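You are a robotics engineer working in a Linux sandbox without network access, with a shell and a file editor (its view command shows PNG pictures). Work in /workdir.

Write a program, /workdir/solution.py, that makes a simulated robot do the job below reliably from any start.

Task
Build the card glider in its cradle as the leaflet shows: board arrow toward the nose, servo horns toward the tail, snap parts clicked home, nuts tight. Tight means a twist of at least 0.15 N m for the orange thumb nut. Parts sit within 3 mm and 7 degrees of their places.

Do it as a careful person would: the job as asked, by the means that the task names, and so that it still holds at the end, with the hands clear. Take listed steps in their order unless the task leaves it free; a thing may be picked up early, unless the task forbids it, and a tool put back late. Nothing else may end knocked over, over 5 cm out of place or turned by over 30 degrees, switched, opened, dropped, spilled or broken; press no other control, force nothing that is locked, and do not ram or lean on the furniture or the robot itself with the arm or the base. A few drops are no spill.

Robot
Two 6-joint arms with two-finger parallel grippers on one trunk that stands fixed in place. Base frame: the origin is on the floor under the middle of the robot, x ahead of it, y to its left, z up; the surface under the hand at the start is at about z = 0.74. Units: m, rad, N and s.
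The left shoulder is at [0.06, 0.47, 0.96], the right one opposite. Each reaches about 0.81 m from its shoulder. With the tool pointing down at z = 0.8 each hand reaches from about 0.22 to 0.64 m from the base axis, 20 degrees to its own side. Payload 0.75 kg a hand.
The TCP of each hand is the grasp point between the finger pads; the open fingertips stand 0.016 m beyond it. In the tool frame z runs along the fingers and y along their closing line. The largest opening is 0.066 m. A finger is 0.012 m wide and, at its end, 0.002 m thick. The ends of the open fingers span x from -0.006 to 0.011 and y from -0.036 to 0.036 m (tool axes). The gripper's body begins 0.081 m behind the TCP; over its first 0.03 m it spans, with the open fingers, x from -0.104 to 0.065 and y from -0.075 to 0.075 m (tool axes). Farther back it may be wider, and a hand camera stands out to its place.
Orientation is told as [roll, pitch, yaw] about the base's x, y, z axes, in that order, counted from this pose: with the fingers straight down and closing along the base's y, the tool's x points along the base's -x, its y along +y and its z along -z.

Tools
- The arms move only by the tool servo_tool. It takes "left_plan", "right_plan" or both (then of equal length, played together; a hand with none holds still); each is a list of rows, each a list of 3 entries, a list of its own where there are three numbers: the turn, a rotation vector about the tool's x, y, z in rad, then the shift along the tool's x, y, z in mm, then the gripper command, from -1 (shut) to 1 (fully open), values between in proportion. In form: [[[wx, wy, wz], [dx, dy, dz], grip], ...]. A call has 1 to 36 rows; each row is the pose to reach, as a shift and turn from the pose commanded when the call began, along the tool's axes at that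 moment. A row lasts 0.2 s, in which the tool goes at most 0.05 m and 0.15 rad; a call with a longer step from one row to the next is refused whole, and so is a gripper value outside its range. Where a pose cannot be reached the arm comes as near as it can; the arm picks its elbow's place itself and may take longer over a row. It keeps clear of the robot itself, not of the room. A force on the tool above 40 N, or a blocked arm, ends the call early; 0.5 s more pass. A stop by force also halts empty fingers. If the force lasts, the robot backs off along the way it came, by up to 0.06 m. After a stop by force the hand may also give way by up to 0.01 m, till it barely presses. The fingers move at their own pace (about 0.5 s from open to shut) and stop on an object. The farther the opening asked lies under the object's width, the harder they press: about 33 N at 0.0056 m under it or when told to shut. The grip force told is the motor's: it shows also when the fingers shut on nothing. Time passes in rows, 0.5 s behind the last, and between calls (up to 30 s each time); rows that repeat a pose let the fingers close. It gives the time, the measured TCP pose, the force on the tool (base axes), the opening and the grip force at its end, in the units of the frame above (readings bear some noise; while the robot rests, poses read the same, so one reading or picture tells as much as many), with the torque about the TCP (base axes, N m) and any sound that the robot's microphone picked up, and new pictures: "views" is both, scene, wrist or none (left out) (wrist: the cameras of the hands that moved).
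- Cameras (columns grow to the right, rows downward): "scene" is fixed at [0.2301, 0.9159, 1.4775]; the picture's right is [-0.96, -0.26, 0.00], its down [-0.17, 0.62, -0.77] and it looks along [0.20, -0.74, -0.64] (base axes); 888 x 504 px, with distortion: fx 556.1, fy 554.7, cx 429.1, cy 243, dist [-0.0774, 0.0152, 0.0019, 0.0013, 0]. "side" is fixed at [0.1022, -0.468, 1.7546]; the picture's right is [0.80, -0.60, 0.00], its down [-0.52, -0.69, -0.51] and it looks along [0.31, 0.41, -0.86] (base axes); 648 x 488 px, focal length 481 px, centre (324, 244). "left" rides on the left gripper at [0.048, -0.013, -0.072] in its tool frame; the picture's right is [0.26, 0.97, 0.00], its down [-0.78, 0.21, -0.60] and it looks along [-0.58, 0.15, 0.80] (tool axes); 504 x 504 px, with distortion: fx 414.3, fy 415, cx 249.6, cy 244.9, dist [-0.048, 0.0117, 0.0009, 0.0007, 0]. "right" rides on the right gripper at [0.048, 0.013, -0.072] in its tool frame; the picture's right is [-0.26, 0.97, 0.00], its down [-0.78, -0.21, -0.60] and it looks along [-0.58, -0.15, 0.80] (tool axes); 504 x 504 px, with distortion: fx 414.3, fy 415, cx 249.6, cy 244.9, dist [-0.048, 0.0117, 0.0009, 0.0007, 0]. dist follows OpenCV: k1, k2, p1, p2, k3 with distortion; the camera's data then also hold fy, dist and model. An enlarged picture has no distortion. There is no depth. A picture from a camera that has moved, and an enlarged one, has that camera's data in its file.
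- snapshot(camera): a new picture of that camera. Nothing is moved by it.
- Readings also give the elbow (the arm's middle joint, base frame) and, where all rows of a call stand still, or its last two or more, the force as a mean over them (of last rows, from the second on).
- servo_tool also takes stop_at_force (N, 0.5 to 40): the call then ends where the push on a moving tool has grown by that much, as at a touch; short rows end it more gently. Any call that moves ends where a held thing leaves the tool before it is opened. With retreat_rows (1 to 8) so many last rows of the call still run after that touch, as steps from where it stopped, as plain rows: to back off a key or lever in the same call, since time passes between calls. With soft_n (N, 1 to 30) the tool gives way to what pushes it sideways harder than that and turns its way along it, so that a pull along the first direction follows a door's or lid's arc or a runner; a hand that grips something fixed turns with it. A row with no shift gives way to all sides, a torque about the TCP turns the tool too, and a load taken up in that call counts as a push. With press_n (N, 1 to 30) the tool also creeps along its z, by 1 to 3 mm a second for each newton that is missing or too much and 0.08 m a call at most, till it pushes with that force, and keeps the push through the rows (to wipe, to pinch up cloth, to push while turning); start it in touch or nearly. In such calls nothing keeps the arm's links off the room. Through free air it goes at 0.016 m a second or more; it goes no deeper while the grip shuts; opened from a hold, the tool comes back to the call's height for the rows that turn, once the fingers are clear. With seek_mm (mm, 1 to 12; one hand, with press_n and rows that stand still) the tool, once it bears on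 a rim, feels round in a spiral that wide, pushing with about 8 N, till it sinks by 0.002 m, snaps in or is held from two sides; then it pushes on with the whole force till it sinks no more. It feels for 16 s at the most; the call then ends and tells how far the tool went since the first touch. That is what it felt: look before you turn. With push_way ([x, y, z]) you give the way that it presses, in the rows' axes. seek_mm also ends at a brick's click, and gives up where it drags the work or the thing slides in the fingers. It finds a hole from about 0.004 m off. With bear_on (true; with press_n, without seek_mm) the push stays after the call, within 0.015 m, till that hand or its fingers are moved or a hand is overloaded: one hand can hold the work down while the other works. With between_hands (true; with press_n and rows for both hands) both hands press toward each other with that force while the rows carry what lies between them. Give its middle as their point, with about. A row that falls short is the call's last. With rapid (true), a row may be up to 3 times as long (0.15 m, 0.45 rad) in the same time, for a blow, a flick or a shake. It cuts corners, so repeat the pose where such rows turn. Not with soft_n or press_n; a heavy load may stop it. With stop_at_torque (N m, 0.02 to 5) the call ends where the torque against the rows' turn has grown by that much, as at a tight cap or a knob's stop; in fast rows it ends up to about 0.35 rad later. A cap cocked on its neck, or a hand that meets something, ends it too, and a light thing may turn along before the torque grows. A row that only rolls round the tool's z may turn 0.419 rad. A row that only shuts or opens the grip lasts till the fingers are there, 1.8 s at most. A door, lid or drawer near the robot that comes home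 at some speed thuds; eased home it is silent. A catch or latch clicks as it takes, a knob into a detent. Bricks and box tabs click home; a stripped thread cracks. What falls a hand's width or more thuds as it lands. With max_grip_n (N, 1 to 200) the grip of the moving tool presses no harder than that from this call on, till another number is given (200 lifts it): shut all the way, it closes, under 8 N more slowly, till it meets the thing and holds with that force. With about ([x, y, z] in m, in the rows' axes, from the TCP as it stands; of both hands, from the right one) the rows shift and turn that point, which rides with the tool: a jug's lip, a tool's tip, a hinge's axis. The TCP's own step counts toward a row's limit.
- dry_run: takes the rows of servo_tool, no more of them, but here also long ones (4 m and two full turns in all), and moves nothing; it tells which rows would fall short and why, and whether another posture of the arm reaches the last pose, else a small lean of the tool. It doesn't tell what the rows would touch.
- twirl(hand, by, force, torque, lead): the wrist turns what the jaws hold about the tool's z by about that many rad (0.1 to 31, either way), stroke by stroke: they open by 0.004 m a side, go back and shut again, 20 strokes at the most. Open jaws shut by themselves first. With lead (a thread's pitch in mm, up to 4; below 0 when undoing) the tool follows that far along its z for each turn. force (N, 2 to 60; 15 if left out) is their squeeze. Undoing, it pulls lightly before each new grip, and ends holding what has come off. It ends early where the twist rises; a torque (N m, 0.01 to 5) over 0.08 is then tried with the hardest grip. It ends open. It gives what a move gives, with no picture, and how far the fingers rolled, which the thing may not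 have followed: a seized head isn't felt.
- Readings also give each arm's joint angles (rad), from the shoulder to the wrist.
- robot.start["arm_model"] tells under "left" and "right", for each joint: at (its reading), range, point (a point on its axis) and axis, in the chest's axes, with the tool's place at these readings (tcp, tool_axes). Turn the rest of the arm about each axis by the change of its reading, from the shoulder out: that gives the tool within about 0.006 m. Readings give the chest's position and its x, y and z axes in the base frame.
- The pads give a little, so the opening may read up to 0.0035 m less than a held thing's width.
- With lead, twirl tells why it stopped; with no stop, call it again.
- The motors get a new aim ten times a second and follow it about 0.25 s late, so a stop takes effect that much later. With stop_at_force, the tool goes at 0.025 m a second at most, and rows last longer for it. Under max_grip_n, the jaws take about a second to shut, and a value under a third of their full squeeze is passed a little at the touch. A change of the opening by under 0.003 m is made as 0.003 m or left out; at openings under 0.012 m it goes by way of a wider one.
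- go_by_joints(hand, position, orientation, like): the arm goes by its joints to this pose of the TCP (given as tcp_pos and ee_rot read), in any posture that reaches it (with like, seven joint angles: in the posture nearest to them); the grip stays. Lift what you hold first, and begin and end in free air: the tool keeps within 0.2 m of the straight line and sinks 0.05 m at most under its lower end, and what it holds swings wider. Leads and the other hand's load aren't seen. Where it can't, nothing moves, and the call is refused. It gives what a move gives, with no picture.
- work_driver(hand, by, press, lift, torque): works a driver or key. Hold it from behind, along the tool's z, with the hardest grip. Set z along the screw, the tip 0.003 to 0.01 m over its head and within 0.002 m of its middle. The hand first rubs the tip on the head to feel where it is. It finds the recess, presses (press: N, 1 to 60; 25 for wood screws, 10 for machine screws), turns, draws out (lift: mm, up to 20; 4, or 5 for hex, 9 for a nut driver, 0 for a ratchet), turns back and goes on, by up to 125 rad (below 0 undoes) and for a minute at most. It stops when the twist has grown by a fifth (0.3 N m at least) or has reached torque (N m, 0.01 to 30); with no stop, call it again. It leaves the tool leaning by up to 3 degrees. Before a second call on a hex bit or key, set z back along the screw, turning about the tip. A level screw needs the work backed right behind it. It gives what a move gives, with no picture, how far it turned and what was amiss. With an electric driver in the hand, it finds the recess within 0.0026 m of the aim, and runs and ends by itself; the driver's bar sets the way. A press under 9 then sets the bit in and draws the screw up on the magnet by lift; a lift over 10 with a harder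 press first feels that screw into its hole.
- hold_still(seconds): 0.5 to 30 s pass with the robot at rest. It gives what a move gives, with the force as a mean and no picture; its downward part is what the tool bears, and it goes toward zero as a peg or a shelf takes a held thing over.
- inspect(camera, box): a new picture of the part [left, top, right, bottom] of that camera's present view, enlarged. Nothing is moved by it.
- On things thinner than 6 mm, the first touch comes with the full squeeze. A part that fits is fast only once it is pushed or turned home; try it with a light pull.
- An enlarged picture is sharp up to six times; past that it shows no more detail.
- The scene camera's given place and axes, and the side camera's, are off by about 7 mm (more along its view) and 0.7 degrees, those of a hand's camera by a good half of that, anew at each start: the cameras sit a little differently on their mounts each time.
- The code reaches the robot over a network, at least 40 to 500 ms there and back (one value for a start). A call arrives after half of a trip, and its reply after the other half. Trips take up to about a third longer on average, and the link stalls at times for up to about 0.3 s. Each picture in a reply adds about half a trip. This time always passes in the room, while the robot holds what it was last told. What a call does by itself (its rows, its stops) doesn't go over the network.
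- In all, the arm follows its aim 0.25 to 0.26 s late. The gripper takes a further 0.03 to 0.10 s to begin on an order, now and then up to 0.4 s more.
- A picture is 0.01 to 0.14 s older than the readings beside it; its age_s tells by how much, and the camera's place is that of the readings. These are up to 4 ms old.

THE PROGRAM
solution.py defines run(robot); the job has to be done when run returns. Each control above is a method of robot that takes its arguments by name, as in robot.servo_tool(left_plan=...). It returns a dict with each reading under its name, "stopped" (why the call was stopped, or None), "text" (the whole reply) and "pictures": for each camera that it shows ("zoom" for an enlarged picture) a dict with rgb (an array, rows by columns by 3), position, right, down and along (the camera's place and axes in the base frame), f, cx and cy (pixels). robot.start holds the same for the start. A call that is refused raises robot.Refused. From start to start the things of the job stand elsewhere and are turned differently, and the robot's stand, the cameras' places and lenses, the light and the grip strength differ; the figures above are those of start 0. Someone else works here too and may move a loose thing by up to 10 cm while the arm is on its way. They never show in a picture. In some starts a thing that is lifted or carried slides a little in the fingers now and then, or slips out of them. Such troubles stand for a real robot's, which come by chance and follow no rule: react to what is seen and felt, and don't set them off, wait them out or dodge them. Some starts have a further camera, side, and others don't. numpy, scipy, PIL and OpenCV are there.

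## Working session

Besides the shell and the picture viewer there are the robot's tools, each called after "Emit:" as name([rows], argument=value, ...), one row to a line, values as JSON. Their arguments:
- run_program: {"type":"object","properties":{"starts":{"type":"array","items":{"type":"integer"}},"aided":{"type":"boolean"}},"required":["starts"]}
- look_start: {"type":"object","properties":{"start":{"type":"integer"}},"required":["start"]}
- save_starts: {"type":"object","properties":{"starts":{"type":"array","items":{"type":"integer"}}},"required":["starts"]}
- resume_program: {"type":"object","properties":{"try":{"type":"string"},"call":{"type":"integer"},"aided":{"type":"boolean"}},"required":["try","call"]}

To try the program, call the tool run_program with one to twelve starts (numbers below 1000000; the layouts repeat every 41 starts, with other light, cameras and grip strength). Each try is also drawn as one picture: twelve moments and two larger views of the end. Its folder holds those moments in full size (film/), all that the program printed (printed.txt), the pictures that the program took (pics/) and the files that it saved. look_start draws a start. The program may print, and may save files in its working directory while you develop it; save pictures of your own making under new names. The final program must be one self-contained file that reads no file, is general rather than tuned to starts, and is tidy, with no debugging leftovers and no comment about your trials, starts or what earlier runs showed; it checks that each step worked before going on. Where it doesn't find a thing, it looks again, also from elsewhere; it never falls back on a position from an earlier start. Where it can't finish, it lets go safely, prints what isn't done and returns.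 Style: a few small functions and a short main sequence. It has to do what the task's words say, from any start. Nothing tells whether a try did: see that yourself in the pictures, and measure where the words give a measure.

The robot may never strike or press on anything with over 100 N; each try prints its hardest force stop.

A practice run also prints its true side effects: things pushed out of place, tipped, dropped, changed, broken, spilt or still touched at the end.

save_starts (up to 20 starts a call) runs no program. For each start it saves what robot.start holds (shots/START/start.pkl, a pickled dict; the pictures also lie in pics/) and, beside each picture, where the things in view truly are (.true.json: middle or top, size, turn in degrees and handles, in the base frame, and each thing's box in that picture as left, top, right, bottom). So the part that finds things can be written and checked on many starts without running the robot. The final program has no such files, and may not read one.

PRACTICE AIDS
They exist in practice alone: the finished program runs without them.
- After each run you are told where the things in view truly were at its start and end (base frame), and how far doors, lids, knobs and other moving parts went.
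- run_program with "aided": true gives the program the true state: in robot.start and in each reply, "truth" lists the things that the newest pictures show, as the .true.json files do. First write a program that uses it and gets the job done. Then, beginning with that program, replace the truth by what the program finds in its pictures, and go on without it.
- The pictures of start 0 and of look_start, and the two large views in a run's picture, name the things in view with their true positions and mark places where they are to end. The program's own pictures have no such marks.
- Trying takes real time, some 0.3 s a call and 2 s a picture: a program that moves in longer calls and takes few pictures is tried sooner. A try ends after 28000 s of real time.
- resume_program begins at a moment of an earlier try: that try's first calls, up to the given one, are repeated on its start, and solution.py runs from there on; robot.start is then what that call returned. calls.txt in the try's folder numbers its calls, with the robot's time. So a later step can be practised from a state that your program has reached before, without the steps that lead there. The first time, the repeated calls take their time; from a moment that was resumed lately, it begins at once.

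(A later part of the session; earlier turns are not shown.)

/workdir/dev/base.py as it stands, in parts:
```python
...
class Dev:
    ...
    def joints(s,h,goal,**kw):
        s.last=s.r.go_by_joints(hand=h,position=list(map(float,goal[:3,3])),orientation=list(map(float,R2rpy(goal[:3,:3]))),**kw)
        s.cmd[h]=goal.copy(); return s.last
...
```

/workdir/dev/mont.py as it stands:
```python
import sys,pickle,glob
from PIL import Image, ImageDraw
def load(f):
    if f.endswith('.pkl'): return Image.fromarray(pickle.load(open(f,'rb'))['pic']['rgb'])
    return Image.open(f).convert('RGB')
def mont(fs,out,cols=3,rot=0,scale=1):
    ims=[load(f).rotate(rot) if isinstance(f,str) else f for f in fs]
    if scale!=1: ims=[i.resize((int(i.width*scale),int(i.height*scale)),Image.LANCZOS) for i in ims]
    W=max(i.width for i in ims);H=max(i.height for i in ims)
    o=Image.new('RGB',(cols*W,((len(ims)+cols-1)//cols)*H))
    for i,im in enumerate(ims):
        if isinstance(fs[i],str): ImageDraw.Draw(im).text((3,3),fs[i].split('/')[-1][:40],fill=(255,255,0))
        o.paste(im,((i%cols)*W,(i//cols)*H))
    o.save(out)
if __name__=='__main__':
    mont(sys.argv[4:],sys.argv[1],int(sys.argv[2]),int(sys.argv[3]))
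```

View /workdir/tmp/b.png

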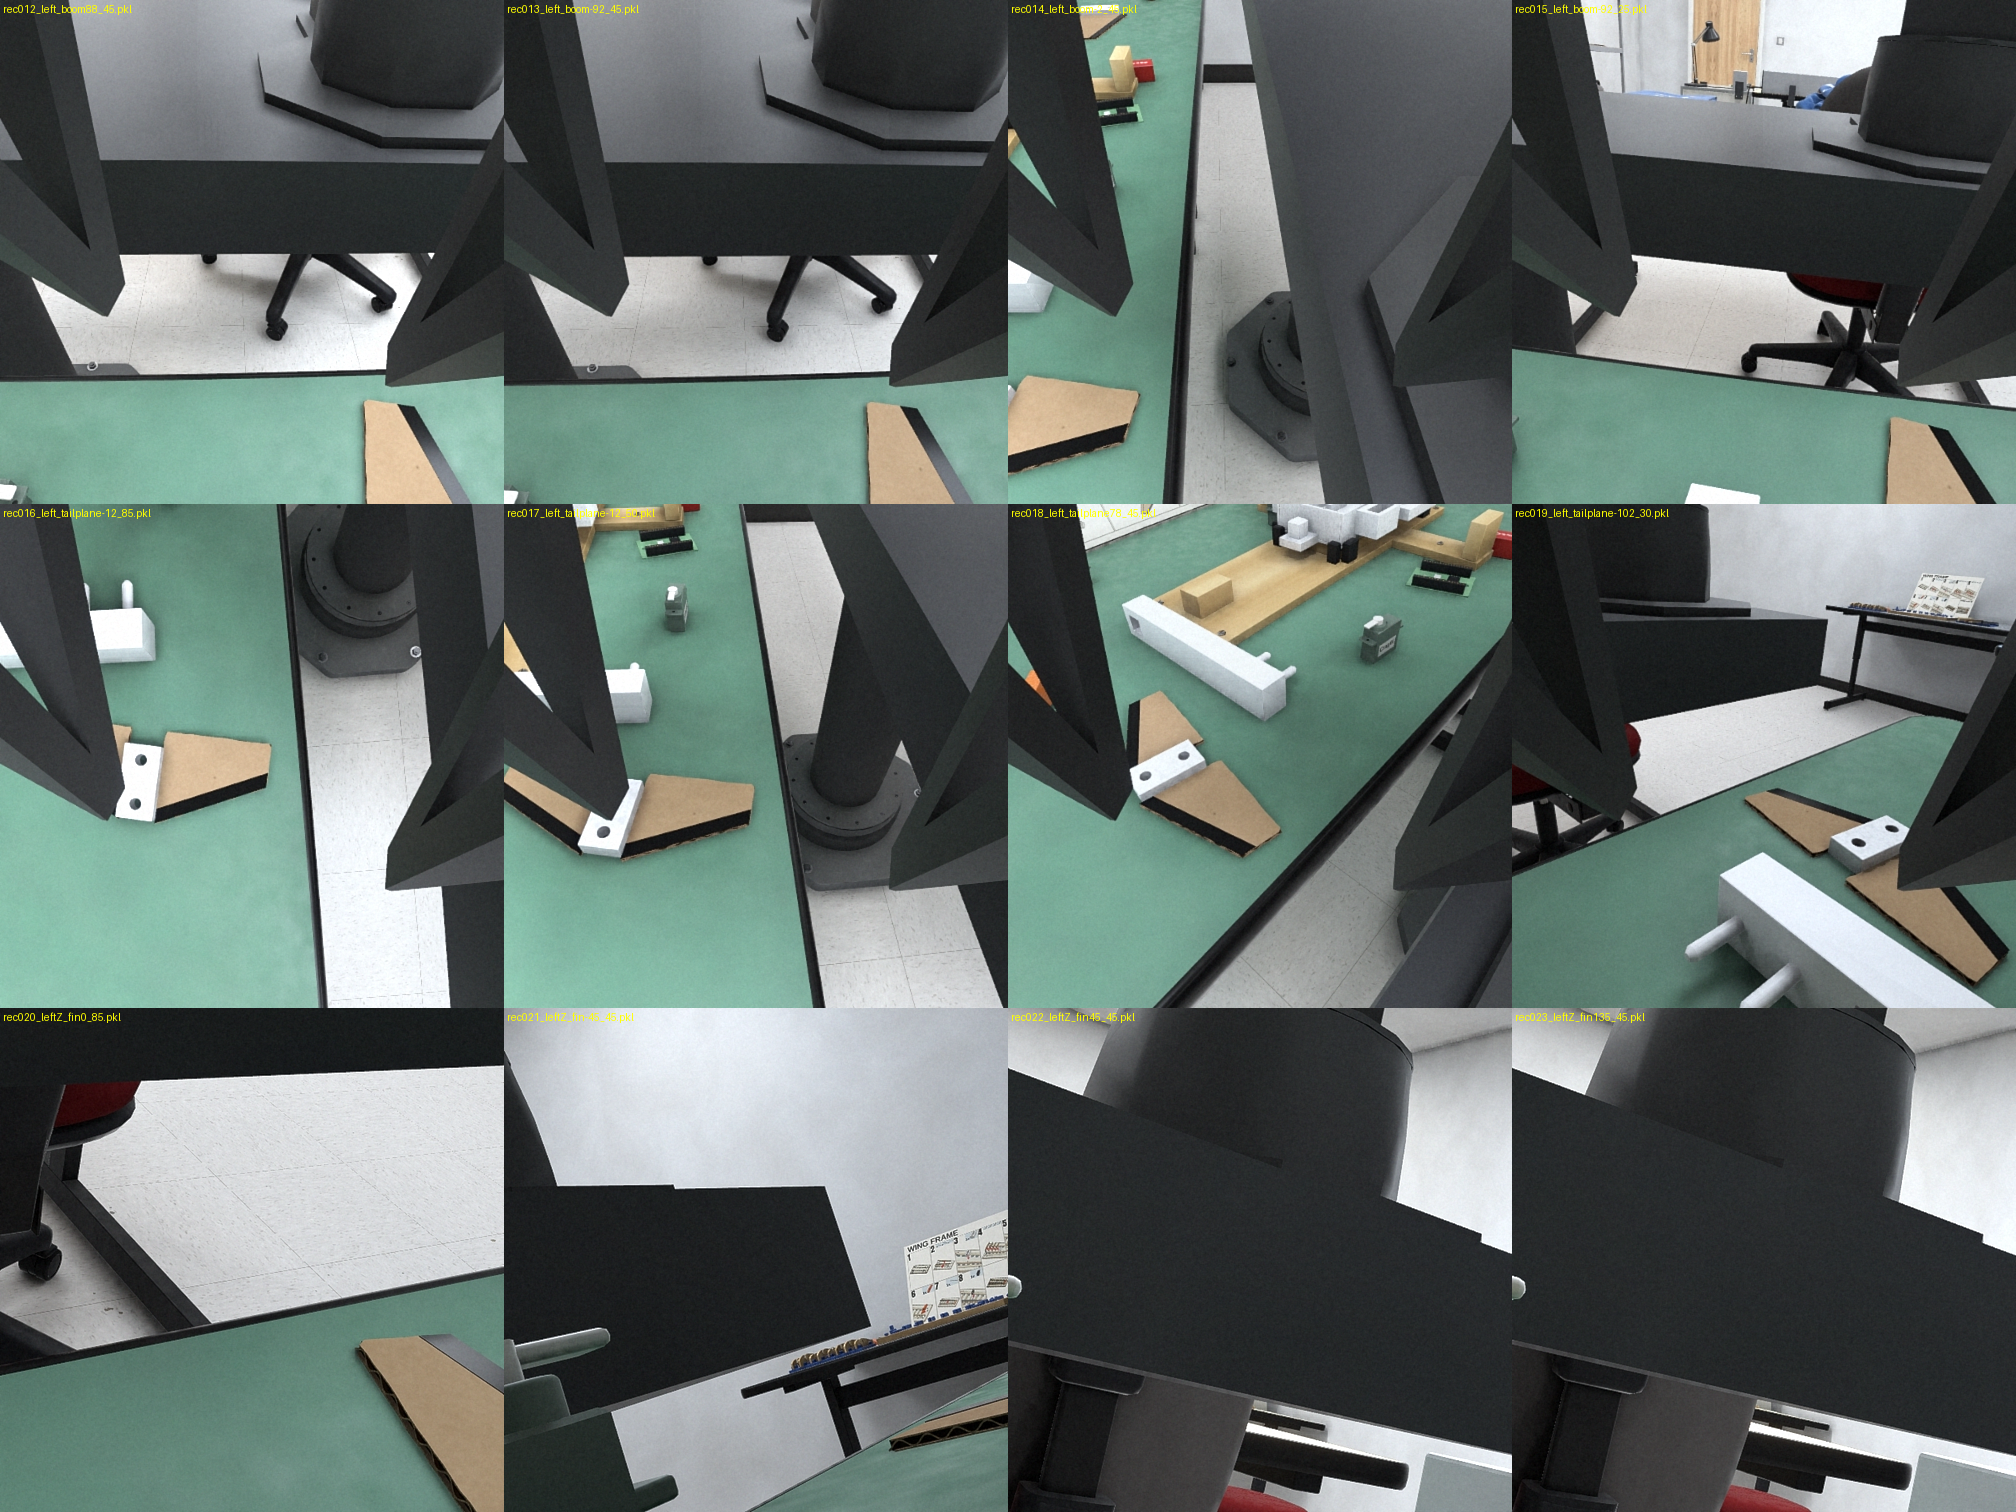

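View /workdir/tmp/c.png

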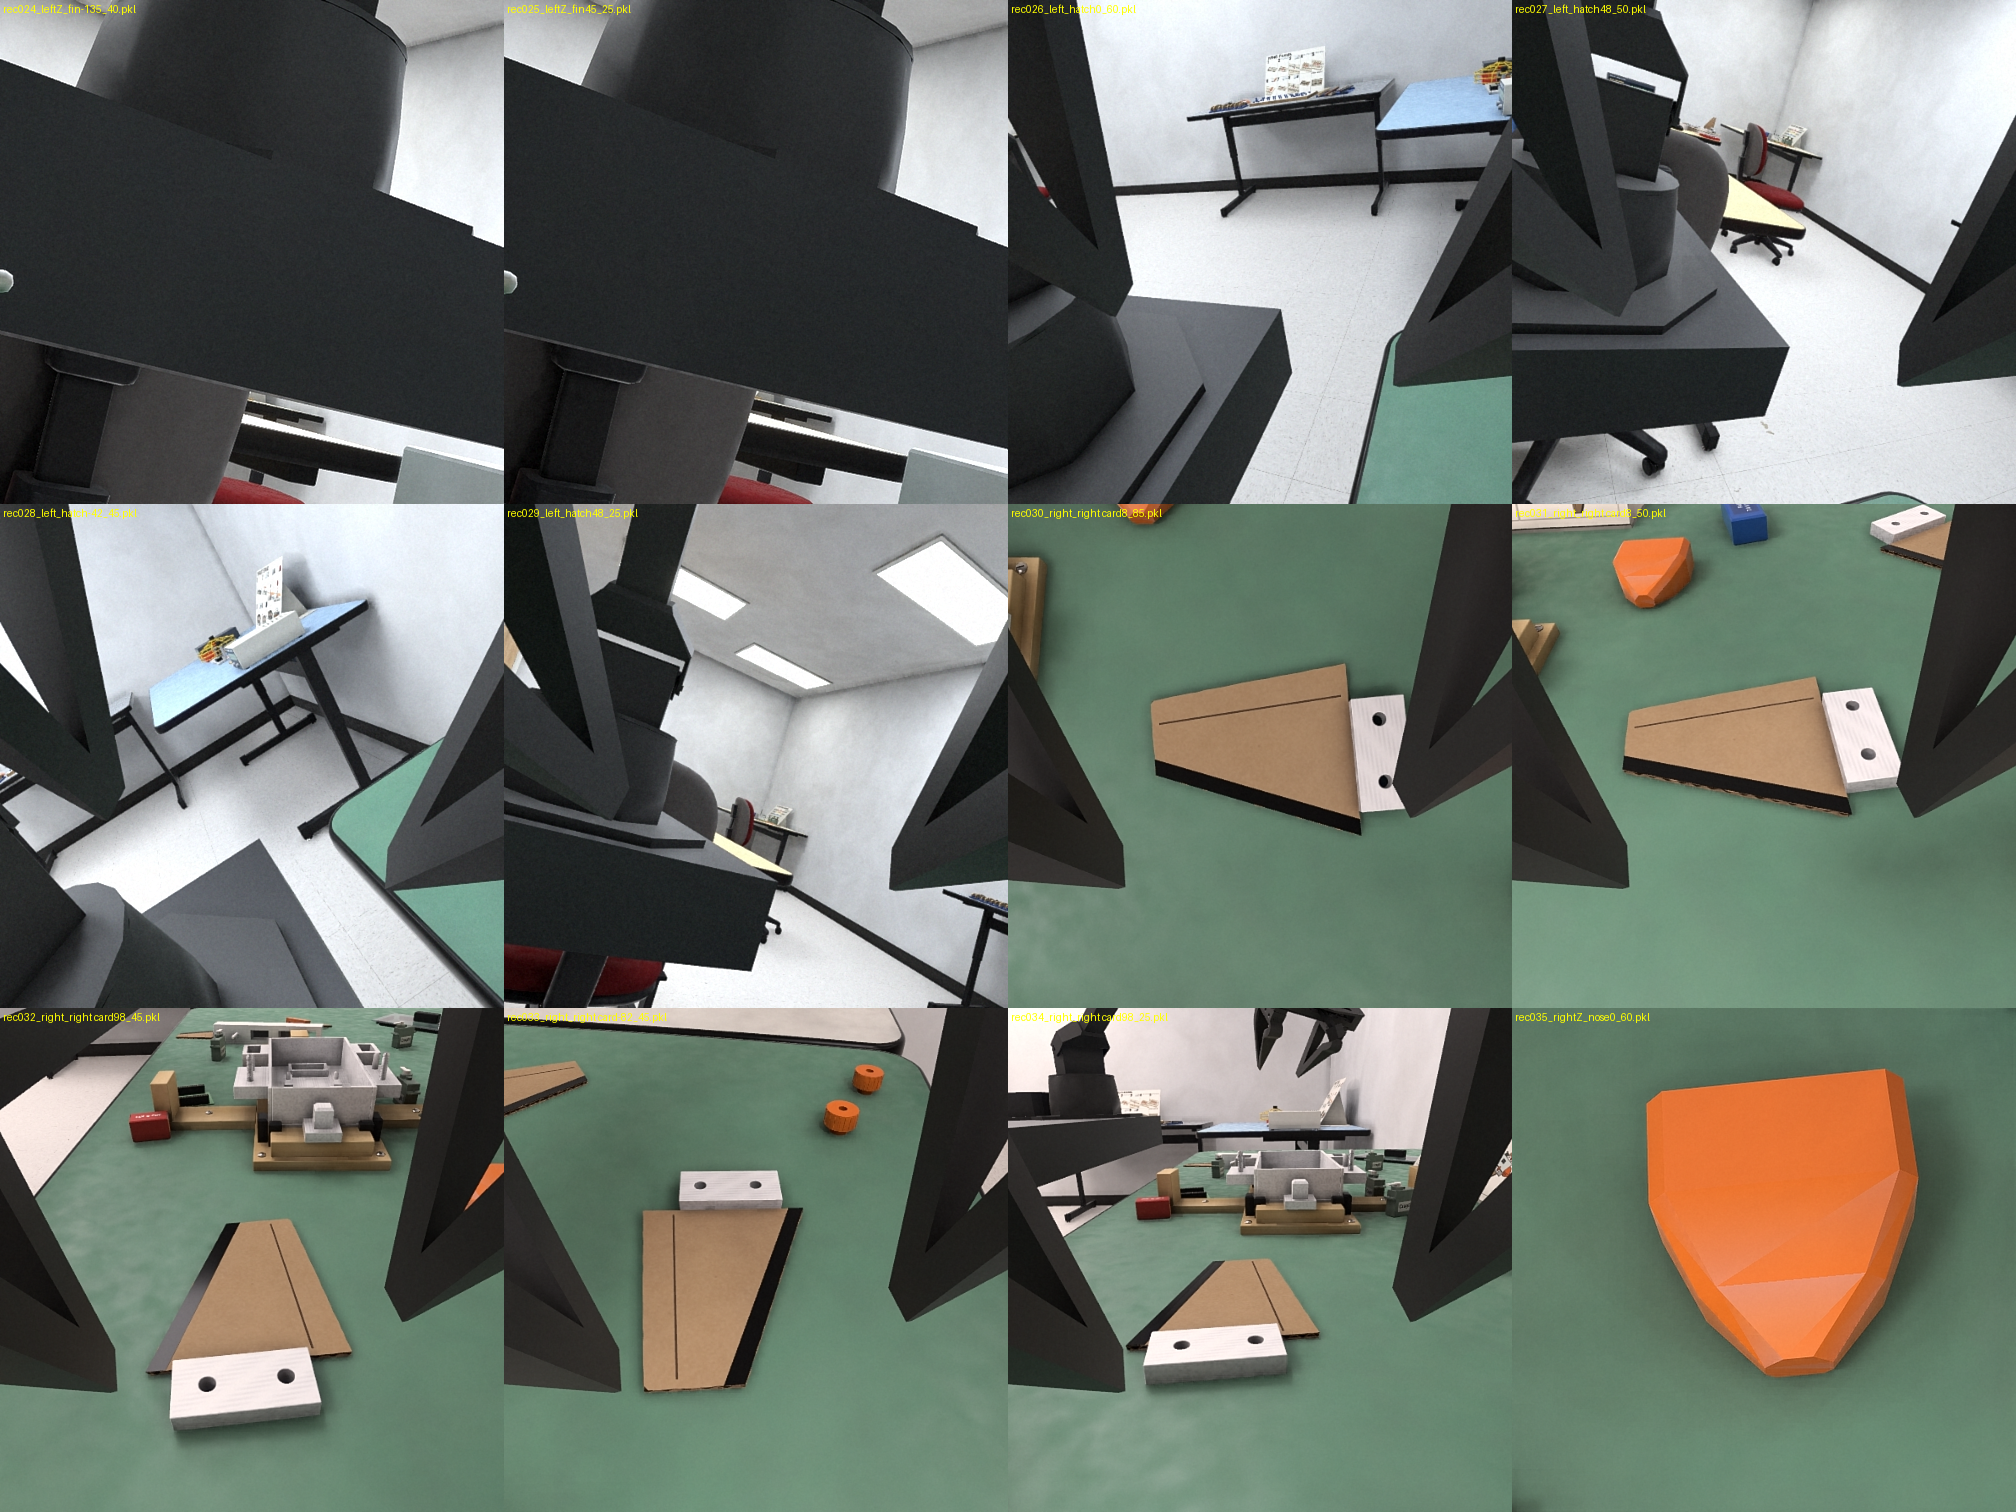

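View /workdir/tmp/d.png

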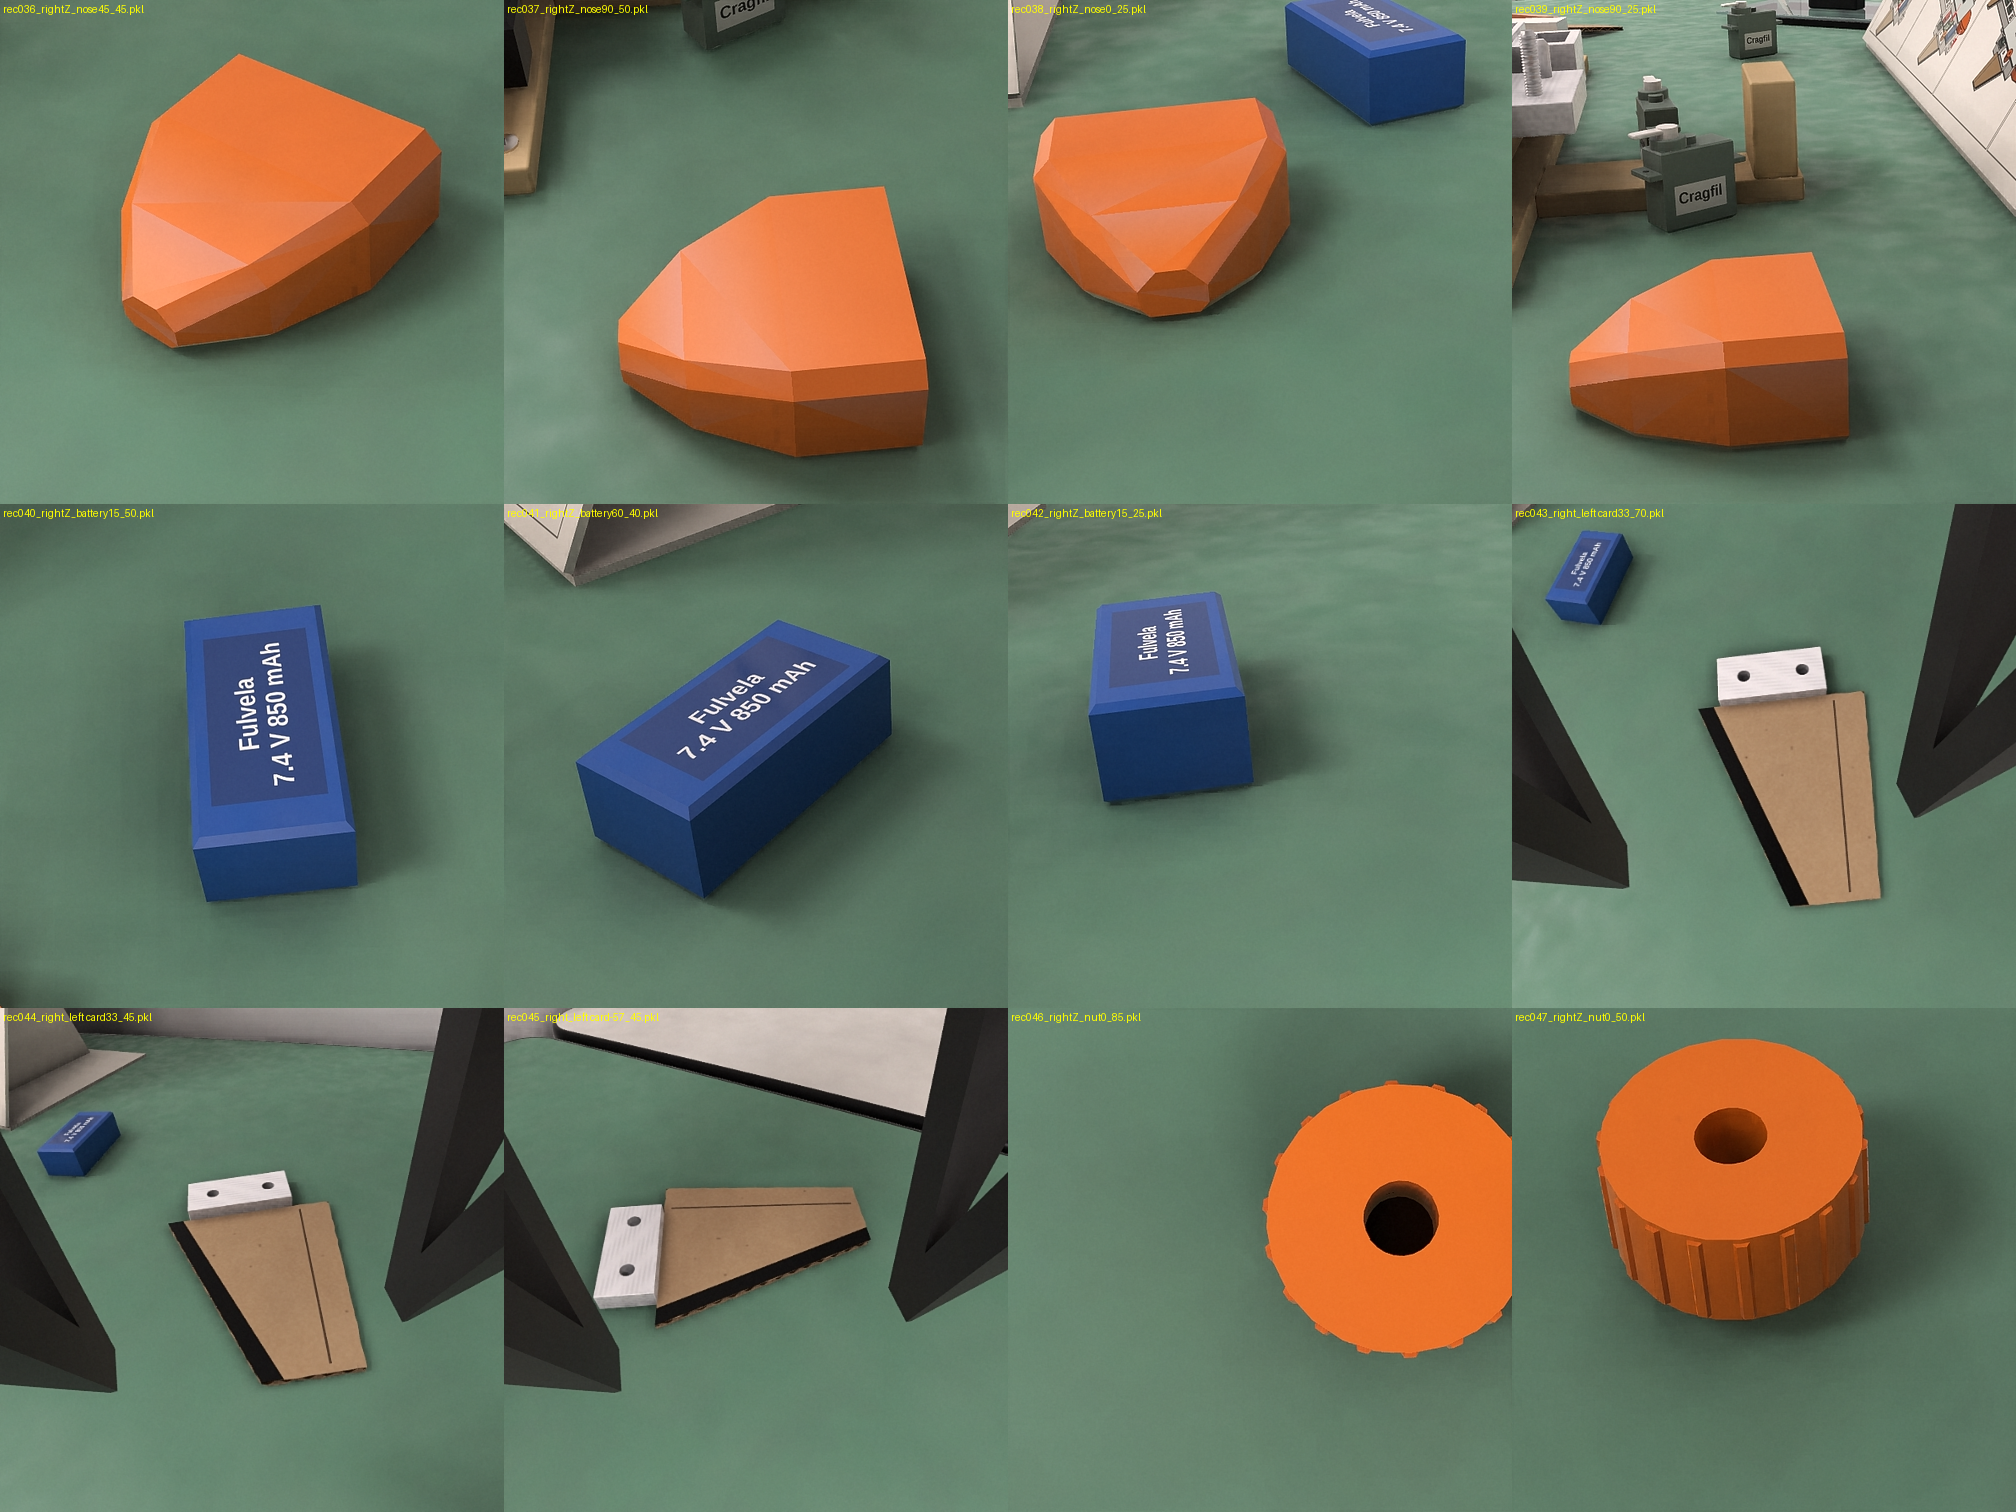

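```bash
mkdir -p /workdir/src; cd /workdir; cat > src/p1_math.py <<'E'
import itertools

import cv2
import numpy as np
from numpy.linalg import inv, norm
from scipy.spatial import ConvexHull
from scipy.spatial.transform import Rotation

# ---------------------------------------------------------------- poses (mm, rad)

DEG = np.pi / 180


def turn(vector):
    return cv2.Rodrigues(np.array(vector, float))[0]


def turn_vector(matrix):
    return Rotation.from_matrix(matrix).as_rotvec()


def pose(place=(0, 0, 0), axes=np.eye(3)):
    matrix = np.eye(4)
    matrix[:3, :3], matrix[:3, 3] = axes, place
    return matrix


def shift(x=0.0, y=0.0, z=0.0):
    return pose((x, y, z))


def spin(x=0.0, y=0.0, z=0.0):
    return pose(axes=turn((x, y, z)))


def nudge(six):
    """The pose for a shift (first three numbers) and a rotation vector (last three)."""
    return pose(six[:3], turn(six[3:]))


def gap(start, end):
    """The six numbers with which start @ nudge(...) gives end."""
    step = inv(start) @ end
    return np.r_[step[:3, 3], turn_vector(step[:3, :3])]


def carry(matrix, points):
    return np.asarray(points, float) @ matrix[:3, :3].T + matrix[:3, 3]


def unit(vectors):
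    return vectors / np.maximum(norm(vectors, axis=-1, keepdims=True), 1e-9)


def adjoint(matrix):
    """Turns a small nudge told in the frame `matrix` into the same nudge told in its parent frame."""
    result = np.kron(np.eye(2), matrix[:3, :3])
    result[:3, 3:] = np.cross(matrix[:3, 3], matrix[:3, :3].T).T
    return result


def doubt(mm, degrees, frame=np.eye(4)):
    """Covariance of a nudge whose spread is given along and about the axes of `frame`."""
    root = adjoint(frame) * np.r_[np.ones(3) * mm, np.ones(3) * np.array(degrees) * DEG]
    return root @ root.T


E
cat > src/p2_shape.py <<'E'
# ---------------------------------------------------------------- shapes made of convex solids


def box(x, y, z):
    return np.array(list(itertools.product(x, y, z)), float)


def slab(outline, z):
    return np.array([(x, y, level) for x, y in outline for level in z], float)


def both(half, middle=0.0):
    return middle - half, middle + half


def round_solid(x, y, *rings, sides=12):
    """A solid of revolution about an upright axis, from (radius, height) rings."""
    angles = np.arange(sides) * 2 * np.pi / sides
    return np.array([(x + r * np.cos(a), y + r * np.sin(a), z) for r, z in rings for a in angles])


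def spot(x, y, radius, z):
    return round_solid(x, y, (radius, z - 0.01), (radius, z + 0.01))


def frame(x, y, inner_x, inner_y, z):
    """Four walls round a rectangular opening."""
    return [box((x[0], inner_x[0]), y, z), box((inner_x[1], x[1]), y, z),
            box(inner_x, (y[0], inner_y[0]), z), box(inner_x, (inner_y[1], y[1]), z)]


def mirrored(*solids):
    return [solid * (1, side, 1) for solid in solids for side in (1, -1)]


class Shape:
    """Coloured convex solids, with the planes that bound them and the edges between these."""

    def __init__(self, **solids_by_colour):
        self.solids = [solid for group in solids_by_colour.values() for solid in group]
        colours = [COLOUR_INDEX[name] for name, group in solids_by_colour.items() for _ in group]
        self.corners = np.vstack(self.solids)
        planes, edges, first, offset = [], [], [], 0
        for solid in self.solids:
            hull = ConvexHull(solid)
            face = np.argmax(hull.equations[:, :3] @ hull.equations[:, :3].T > 0.99999, axis=1)
            kept, face = np.unique(face, return_inverse=True)
            first.append(len(planes))
            for i, j in zip(*np.nonzero(face[hull.neighbors] > face[:, None])):
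                ends = np.delete(hull.simplices[i], j) + offset
                edges.append([*ends, face[i] + first[-1], face[hull.neighbors[i, j]] + first[-1]])
            planes += list(hull.equations[kept])
            offset += len(solid)
        self.planes, self.edges, self.first = np.array(planes), np.array(edges), np.array(first)
        self.colours = np.repeat(colours, np.diff(first + [len(planes)]))
        self.middle = (self.corners.min(0) + self.corners.max(0)) / 2
        self.radius = norm(self.corners - self.middle, axis=1).max()

    def hit(self, eye, rays):
        """For unit rays from eye: the distance to the shape (inf for a miss) and the plane met."""
        distance, plane = np.full(len(rays), np.inf), np.zeros(len(rays), int)
        near = np.nonzero(norm(np.cross(rays, self.middle - eye), axis=1) < self.radius)[0]
        height = self.planes[:, :3] @ eye + self.planes[:, 3]
        for start, end in zip(self.first, [*self.first[1:], len(self.planes)]):
            slope = self.planes[start:end, :3] @ rays[near].T + 1e-12
            reach = -height[start:end, None] / slope
            entry = np.where(slope < 0, reach, -np.inf)
            inside, leave = entry.max(0), np.where(slope > 0, reach, np.inf).min(0)
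            met = (inside < leave) & (inside > 0) & (inside < distance[near])
            distance[near[met]], plane[near[met]] = inside[met], start + entry[:, met].argmax(0)
        return distance, plane

    def clearance(self, points):
        """About how far each point lies outside the shape."""
        heights = self.planes[:, :3] @ points.T + self.planes[:, 3:]
        return np.maximum.reduceat(heights, self.first).min(0)

    def edge_samples(self, eye, spacing):
        """Edge numbers and fractions along them, for the creases and outlines that face the eye."""
        facing = self.planes[:, :3] @ eye + self.planes[:, 3] > 0
        a, b = self.edges[:, 2], self.edges[:, 3]
        sharp = (self.planes[a, :3] * self.planes[b, :3]).sum(1) < 0.75
        length = norm(self.corners[self.edges[:, 0]] - self.corners[self.edges[:, 1]], axis=1)
        shown = (facing[a] != facing[b]) | (sharp & facing[a])
        counts = np.where(shown & (length > 0.5), np.ceil(length / spacing), 0).astype(int)
        edge = np.repeat(np.arange(len(counts)), counts)
        return edge, (np.arange(len(edge)) - np.repeat(np.cumsum(counts) - counts, counts) + 0.5) / counts[edge]


def trace(scene, eye, rays):
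    """Distance, colour number and surface normal of what each ray meets among (shape, pose) pairs."""
    distance, colour = np.full(len(rays), 1e5), np.zeros(len(rays), int)
    normal = np.tile((0.0, 0.0, 1.0), (len(rays), 1))
    for shape, where in scene:
        reach, plane = shape.hit(carry(inv(where), eye), rays @ where[:3, :3])
        met = reach < distance
        distance[met], colour[met] = reach[met], shape.colours[plane[met]]
        normal[met] = shape.planes[plane[met], :3] @ where[:3, :3].T
    return distance, colour, normal


E
cat > src/p0_col.py <<'E'
PALETTE = {
    'table': (80, 125, 100), 'white': (200, 200, 205), 'wood': (170, 135, 85), 'card': (165, 125, 90),
    'orange': (225, 105, 35), 'red': (150, 30, 35), 'blue': (30, 60, 130), 'black': (25, 25, 27),
    'pcb': (115, 170, 130), 'grey': (78, 95, 88), 'glass': (70, 98, 95), 'steel': (150, 150, 155),
    'hole': (70, 75, 70), 'label': (150, 160, 155), 'finger': (35, 35, 35)}
COLOUR_INDEX = {name: i for i, name in enumerate(PALETTE)}
COLOURS = np.array(list(PALETTE.values()), float)
E
cat > src/p3_see.py <<'E'
# ---------------------------------------------------------------- fitting shapes to pictures


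class Picture:
    """A camera picture; `where` is the camera's pose in the base frame as far as it is known."""

    def __init__(self, data):
        self.rgb = np.asarray(data['rgb'], np.float32)
        self.smooth = cv2.GaussianBlur(self.rgb, (0, 0), 0.7)
        self.focal = np.array([data['f'], data.get('fy', data['f'])])
        self.centre = np.array([data['cx'], data['cy']])
        self.dist = np.array(data.get('dist', np.zeros(5)), float)
        axes = Rotation.from_matrix(np.array([data['right'], data['down'], data['along']]).T)
        self.where = pose(1000 * np.array(data['position']), axes.as_matrix())

    def bend(self, flat):
        k1, k2, p1, p2, _ = self.dist
        square = np.minimum((flat ** 2).sum(-1, keepdims=True), 2.5)
        return flat * (1 + k1 * square + k2 * square ** 2 + 2 * (flat @ (p2, p1))[..., None]) + square * (p2, p1)

    def pixels(self, points):
        local = carry(inv(self.where), points)
        return self.bend(local[..., :2] / np.maximum(local[..., 2:], 1)) * self.focal + self.centre

    def rays(self, pixels):
        flat = seen = (np.asarray(pixels, float) - self.centre) / self.focal
        for _ in range(4):
            flat = flat + seen - self.bend(flat)
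        return unit(np.insert(flat, 2, 1, axis=-1)) @ self.where[:3, :3].T

    def shows(self, pixels, margin=3):
        return ((pixels > margin) & (pixels < np.array(self.rgb.shape[1::-1]) - 1 - margin)).all(-1)


class Edges:
    """The visible edge points of a shape in a picture, with the edges found across each of them."""

    def __init__(self, picture, shape, where, others, span, spacing=5):
        self.picture, self.span = picture, span
        eye = picture.where[:3, 3]
        scale = norm(carry(where, shape.middle) - eye) / picture.focal[0]
        edge, fraction = shape.edge_samples(carry(inv(where), eye), spacing * scale)
        start, end = shape.corners[shape.edges[edge, 0]], shape.corners[shape.edges[edge, 1]]
        local = start + fraction[:, None] * (end - start)
        points = carry(where, local)
        across = unit(np.cross(points - eye, (end - start) @ where[:3, :3].T))
        depth, scene = norm(points - eye, axis=1), [(shape, where), *others]
        (far_a, colour_a, normal_a), (far_b, colour_b, normal_b) = (
            trace(scene, eye, unit(points + side * across - eye)) for side in (0.04, -0.04))
        differ = (colour_a != colour_b) | (abs(far_a - far_b) > 2) | ((normal_a * normal_b).sum(1) < 0.9)
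        keep = differ & (np.minimum(far_a, far_b) > depth - 0.6) & picture.shows(picture.pixels(points))
        self.edge, self.fraction, self.local = edge[keep], fraction[keep], local[keep]
        self.at = picture.pixels(points[keep])
        self.across = unit(picture.pixels(points[keep] + 0.1 * across[keep]) - self.at)
        self.contrast = np.log(COLOURS[colour_a[keep]] / COLOURS[colour_b[keep]])
        self.response = self.scan() if keep.any() else np.zeros((0, 2 * span + 1))
        self.slopes = np.stack([self.offsets(where @ nudge(step)) for step in np.eye(6) * 1e-4], 1) * 1e4

    def offsets(self, where):
        return ((self.picture.pixels(carry(where, self.local)) - self.at) * self.across).sum(1)

    def scan(self):
        steps = np.arange(-self.span - 1, self.span + 2)[None, :, None]
        line = self.at[:, None] + steps * self.across[:, None]
        along = self.across[:, None, ::-1] * (1, -1)
        profile = sum(cv2.remap(self.picture.smooth, (line + side * along).astype(np.float32), None,
                                cv2.INTER_LINEAR, borderMode=cv2.BORDER_REPLICATE) for side in (-1.5, 0, 1.5)) / 3
        change = profile[:, 2:] - profile[:, :-2]
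        level = np.sqrt(profile[:, self.span + 1].mean(-1, keepdims=True) + 30)
        expected = (change * unit(self.contrast)[:, None]).sum(-1)
        clear = norm(self.contrast, axis=1, keepdims=True) > 1.0
        return np.where(clear, np.maximum(expected, 0), norm(change, axis=-1)) / level

    def peaks(self):
        """Offsets and weights (0 to 1) of the local maxima of each response."""
        left, middle, right = self.response[:, :-2], self.response[:, 1:-1], self.response[:, 2:]
        weight = np.where((middle > left) & (middle >= right), middle ** 2 / (middle ** 2 + 1.0), 0)
        fine = 0.5 * (left - right) / np.minimum(left - 2 * middle + right, -1e-6)
        offset = np.arange(1 - self.span, self.span) + np.clip(fine, -0.5, 0.5)
        best = np.argsort(-weight, axis=1)[:, :6]
        return np.take_along_axis(offset, best, 1), np.take_along_axis(weight, best, 1)


E
cat > dev/lib.py <<'E'
import sys,glob,pickle,os
sys.path.insert(0,'/workdir/dev')
def source(names): return ''.join(open(f'/workdir/src/{n}.py').read() for n in names)
exec(source(['p1_math','p0_col','p2_shape','p3_see']))
from PIL import Image
from mont import mont
def loadrec(pat):
    f=sorted(glob.glob(pat))[0]; d=pickle.load(open(f,'rb')); p=Picture(d['pic']); p.rec=d; p.file=f; return p
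def overlay(p,scene,k=2,rot=True,crop=None,span=4):
    im=cv2.resize(p.rgb.astype(np.uint8),None,fx=k,fy=k,interpolation=cv2.INTER_CUBIC)
    for i,(sh,w) in enumerate(scene):
        e=Edges(p,sh,w,scene[:i]+scene[i+1:],span,spacing=3)
        for u in e.at: cv2.circle(im,tuple(int(x) for x in np.round(((u+0.5)*k-0.5)*8)),6,[(255,0,0),(255,255,0),(0,255,255),(255,0,255)][i%4],-1,cv2.LINE_AA,3)
    if crop: im=im[crop[1]*k:crop[3]*k,crop[0]*k:crop[2]*k]
    im=Image.fromarray(im)
    return im.rotate(180) if rot else im
E
cat > dev/ba0.py <<'E'
from lib import *
from scipy.optimize import least_squares
R='/workdir/runs/005_start0/rec%03d*'
def tile(i): return ((i%3)*504,((i if i<9 else i-9)//3)*504)
P=dict(L=80,W=40,H=60,F=28,bx0=35,bx1=70,by=33,bz=34,rx0=-70,rx1=-42,ry=20,lx=16,ly0=19,ly1=27,lz=36,sx0=-20,sx1=40,sy=70,sz=50,sz0=40,px0=-70,px1=-33,py=65,pz=50,pz0=30,ix0=-65,ix1=-38,iy0=46,iy1=59,stx=25,sty=57,stz=72,pnx=-10,pnz=63,tx=-110,ty=15,tz=38,tz0=30,gx0=-103,gx1=-87,gy=8,gz=52,lc=0)
O={0:[('-L,W,H',113,198),('L,W,H',383,198),('L,-W,H',404,319)],
1:[('bx0,by,bz',836,41),('bx1,by,bz',948,42),('rx0,ry,bz',539,71),('rx1,ry,bz',624,72),('rx1,-ry,bz',606,180),('rx0,-ry,bz',514,178),('lc-lx,ly1,lz',683,52),('lc+lx,ly1,lz',782,52),('lc+lx,ly0,lz',782,72),('sx0,-W,sz',688,231),('sx1,-W,sz',914,233),('sx1,-sy,sz',922,343),('sx0,-sy,sz',679,339),('px1,-py,pz',631,312),('ix1,-iy1,pz',605,291),('ix1,-iy0,pz',611,241),('stx,-sty,stz',865,251),('stx,-sty,sz',860,291),('pnx,-sty,sz',729,288)],
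3:[('L,W,H',285,638),('L,-W,H',389,707),('-L,-W,H',152,925),('-L,W,H',51,796),('tx,-ty,tz',78,928),('tx,ty,tz',48,890)],
4:[('px0,-py,pz',712,940),('px1,-py,pz',828,819),('px0,-W,pz',631,856),('ix0,-iy1,pz',709,911),('ix0,-iy0,pz',668,865),('ix1,-iy0,pz',764,780),('ix1,-iy1,pz',803,820),('sx0,-sy,sz',878,803),('stx,-sty,stz',968,609),('rx1,ry,bz',568,660),('rx1,-ry,bz',657,752),('rx0,-ry,bz',578,822),('lc-lx,ly1,lz',609,599),('lc-lx,ly0,lz',627,615),('lc+lx,ly1,lz',690,540)],
6:[('L,W,H',183,1176),('L,-W,H',307,1177),('-L,-W,H',329,1436),('-L,W,H',136,1433)],
7:[('rx1,ry,bz',648,1292),('rx1,-ry,bz',802,1294),('rx0,-ry,bz',804,1395),('rx0,ry,bz',638,1391),('bx0,by,bz',632,1089),('bx0,-by,bz',839,1092),('sx0,-sy,sz',990,1183),('px1,-py,pz',992,1212),('ix1,-iy0,pz',915,1231),('ix0,-iy0,pz',933,1331),('stx,-sty,sz',928,1064),('stx,sty,sz',549,1055),('pnx,-sty,sz',937,1148),('lc-lx,ly1,lz',635,1223),('lc-lx,ly0,lz',663,1223),('lc-lx,-ly0,lz',796,1225),('lc+lx,-ly0,lz',795,1133)],
12:[('L,W,H',283,686),('L,-W,H',384,720),('-L,-W,H',135,860),('tx,-ty,tz',44,903),('tx,-ty,tz0',47,916),('gx0,-gy,gz',46,858)],
13:[('px0,-py,pz',705,814),('px0,-py,pz0',709,899),('px1,-py,pz',841,724),('sx0,-sy,sz',895,735),('sx0,-sy,sz0',893,768),('stx,-sty,stz',973,555),('stx,-sty,sz',965,632),('pnx,-sty,pnz',885,632),('pnx,-sty,sz',883,685),('lc-lx,ly0,lz',627,622),('lc-lx,ly0,F',629,645),('bx0,by,bz',723,557),('bx1,by,bz',800,525)],
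18:[('L,W,H',184,1728),('L,-W,H',301,1730),('-L,-W,H',333,1869),('-L,W,H',122,1865),('tx,ty,tz',184,1971),('tx,-ty,tz',262,1973)],
19:[('gx0,gy,gz',663,1925),('gx0,-gy,gz',740,1926),('gx0,-gy,tz',739,1982),('gx1,-gy,gz',741,1876),('-L,-W,H',916,1809),('L,W,H',628,1526),('L,-W,H',842,1532),('stx,sty,stz',554,1540),('stx,-sty,stz',909,1553)]}
pics={i:loadrec(R%i) for i in O}
groups=sorted({i//3 for i in O}); keys=list(P)
W0={i:pics[i].where.copy() for i in O}
def res(x):
    d=dict(zip(keys,x)); o=x[len(keys):]; F=shift(o[0],o[1],740)@spin(z=-np.pi/2+o[2]); r=[]
    for i,obs in O.items():
        g=groups.index(i//3); dl=o[3+6*g:9+6*g]
        pics[i].where=W0[i]@shift(z=87)@nudge(dl)@shift(z=-87)
        X=np.array([eval(e,{},d) for e,_,_ in obs]); uv=503-(np.array([(u,v) for _,u,v in obs])-tile(i))
        r+=list((pics[i].pixels(carry(F,X))-uv).ravel())
    for g in range(len(groups)): r+=list(o[3+6*g:9+6*g]/np.array([4,4,4,.06,.06,.06]))
    r+=list((x[:len(keys)]-np.array(list(P.values())))/100)
    return np.array(r)
s=least_squares(res,np.r_[list(P.values()),455,45,0,np.zeros(6*len(groups))],loss='soft_l1',x_scale='jac')
print({k:round(float(v),1) for k,v in zip(keys,s.x)}); o=s.x[len(keys):]; print(o[:3]); print(np.round(o[3:].reshape(-1,6)*[1,1,1,57.3,57.3,57.3],1)); print(np.sort(np.round(abs(s.fun),1))[-10:])
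E
cd dev; python3 ba0.py
```

```text
{'L': 86.3, 'W': 42.9, 'H': 51.0, 'F': 23.9, 'bx0': 30.2, 'bx1': 67.8, 'by': 33.8, 'bz': 29.4, 'rx0': -68.5, 'rx1': -41.2, 'ry': 20.5, 'lx': 16.4, 'ly0': 18.9, 'ly1': 26.9, 'lz': 31.5, 'sx0': -12.8, 'sx1': 48.4, 'sy': 73.1, 'sz': 40.8, 'sz0': 30.6, 'px0': -64.6, 'px1': -26.7, 'py': 69.0, 'pz': 49.0, 'pz0': 26.2, 'ix0': -60.6, 'ix1': -31.5, 'iy0': 50.4, 'iy1': 64.4, 'stx': 33.2, 'sty': 59.4, 'stz': 63.8, 'pnx': -0.7, 'pnz': 55.9, 'tx': -115.9, 'ty': 14.4, 'tz': 26.3, 'tz0': 18.6, 'gx0': -108.9, 'gx1': -95.8, 'gy': 7.2, 'gz': 40.7, 'lc': -4.4}
[ 4.60682395e+02  5.83324882e+01 -1.55597176e-02]
[[ 0.7  0.7 -0.6 -0.7  1.2  0.6]
 [ 0.7  1.9 -0.7  0.8  0.7  0.3]
 [-1.5  0.2  0.4  0.4  0.5 -0.1]
 [-0.2 -2.6  0.8 -0.1  0.2 -0.1]
 [ 0.4  0.3  0.2 -0.1 -1.3 -1.1]]
[ 3.3  3.4  3.8  4.3  4.4  4.9  5.3  5.4  6.2 10.1]
```

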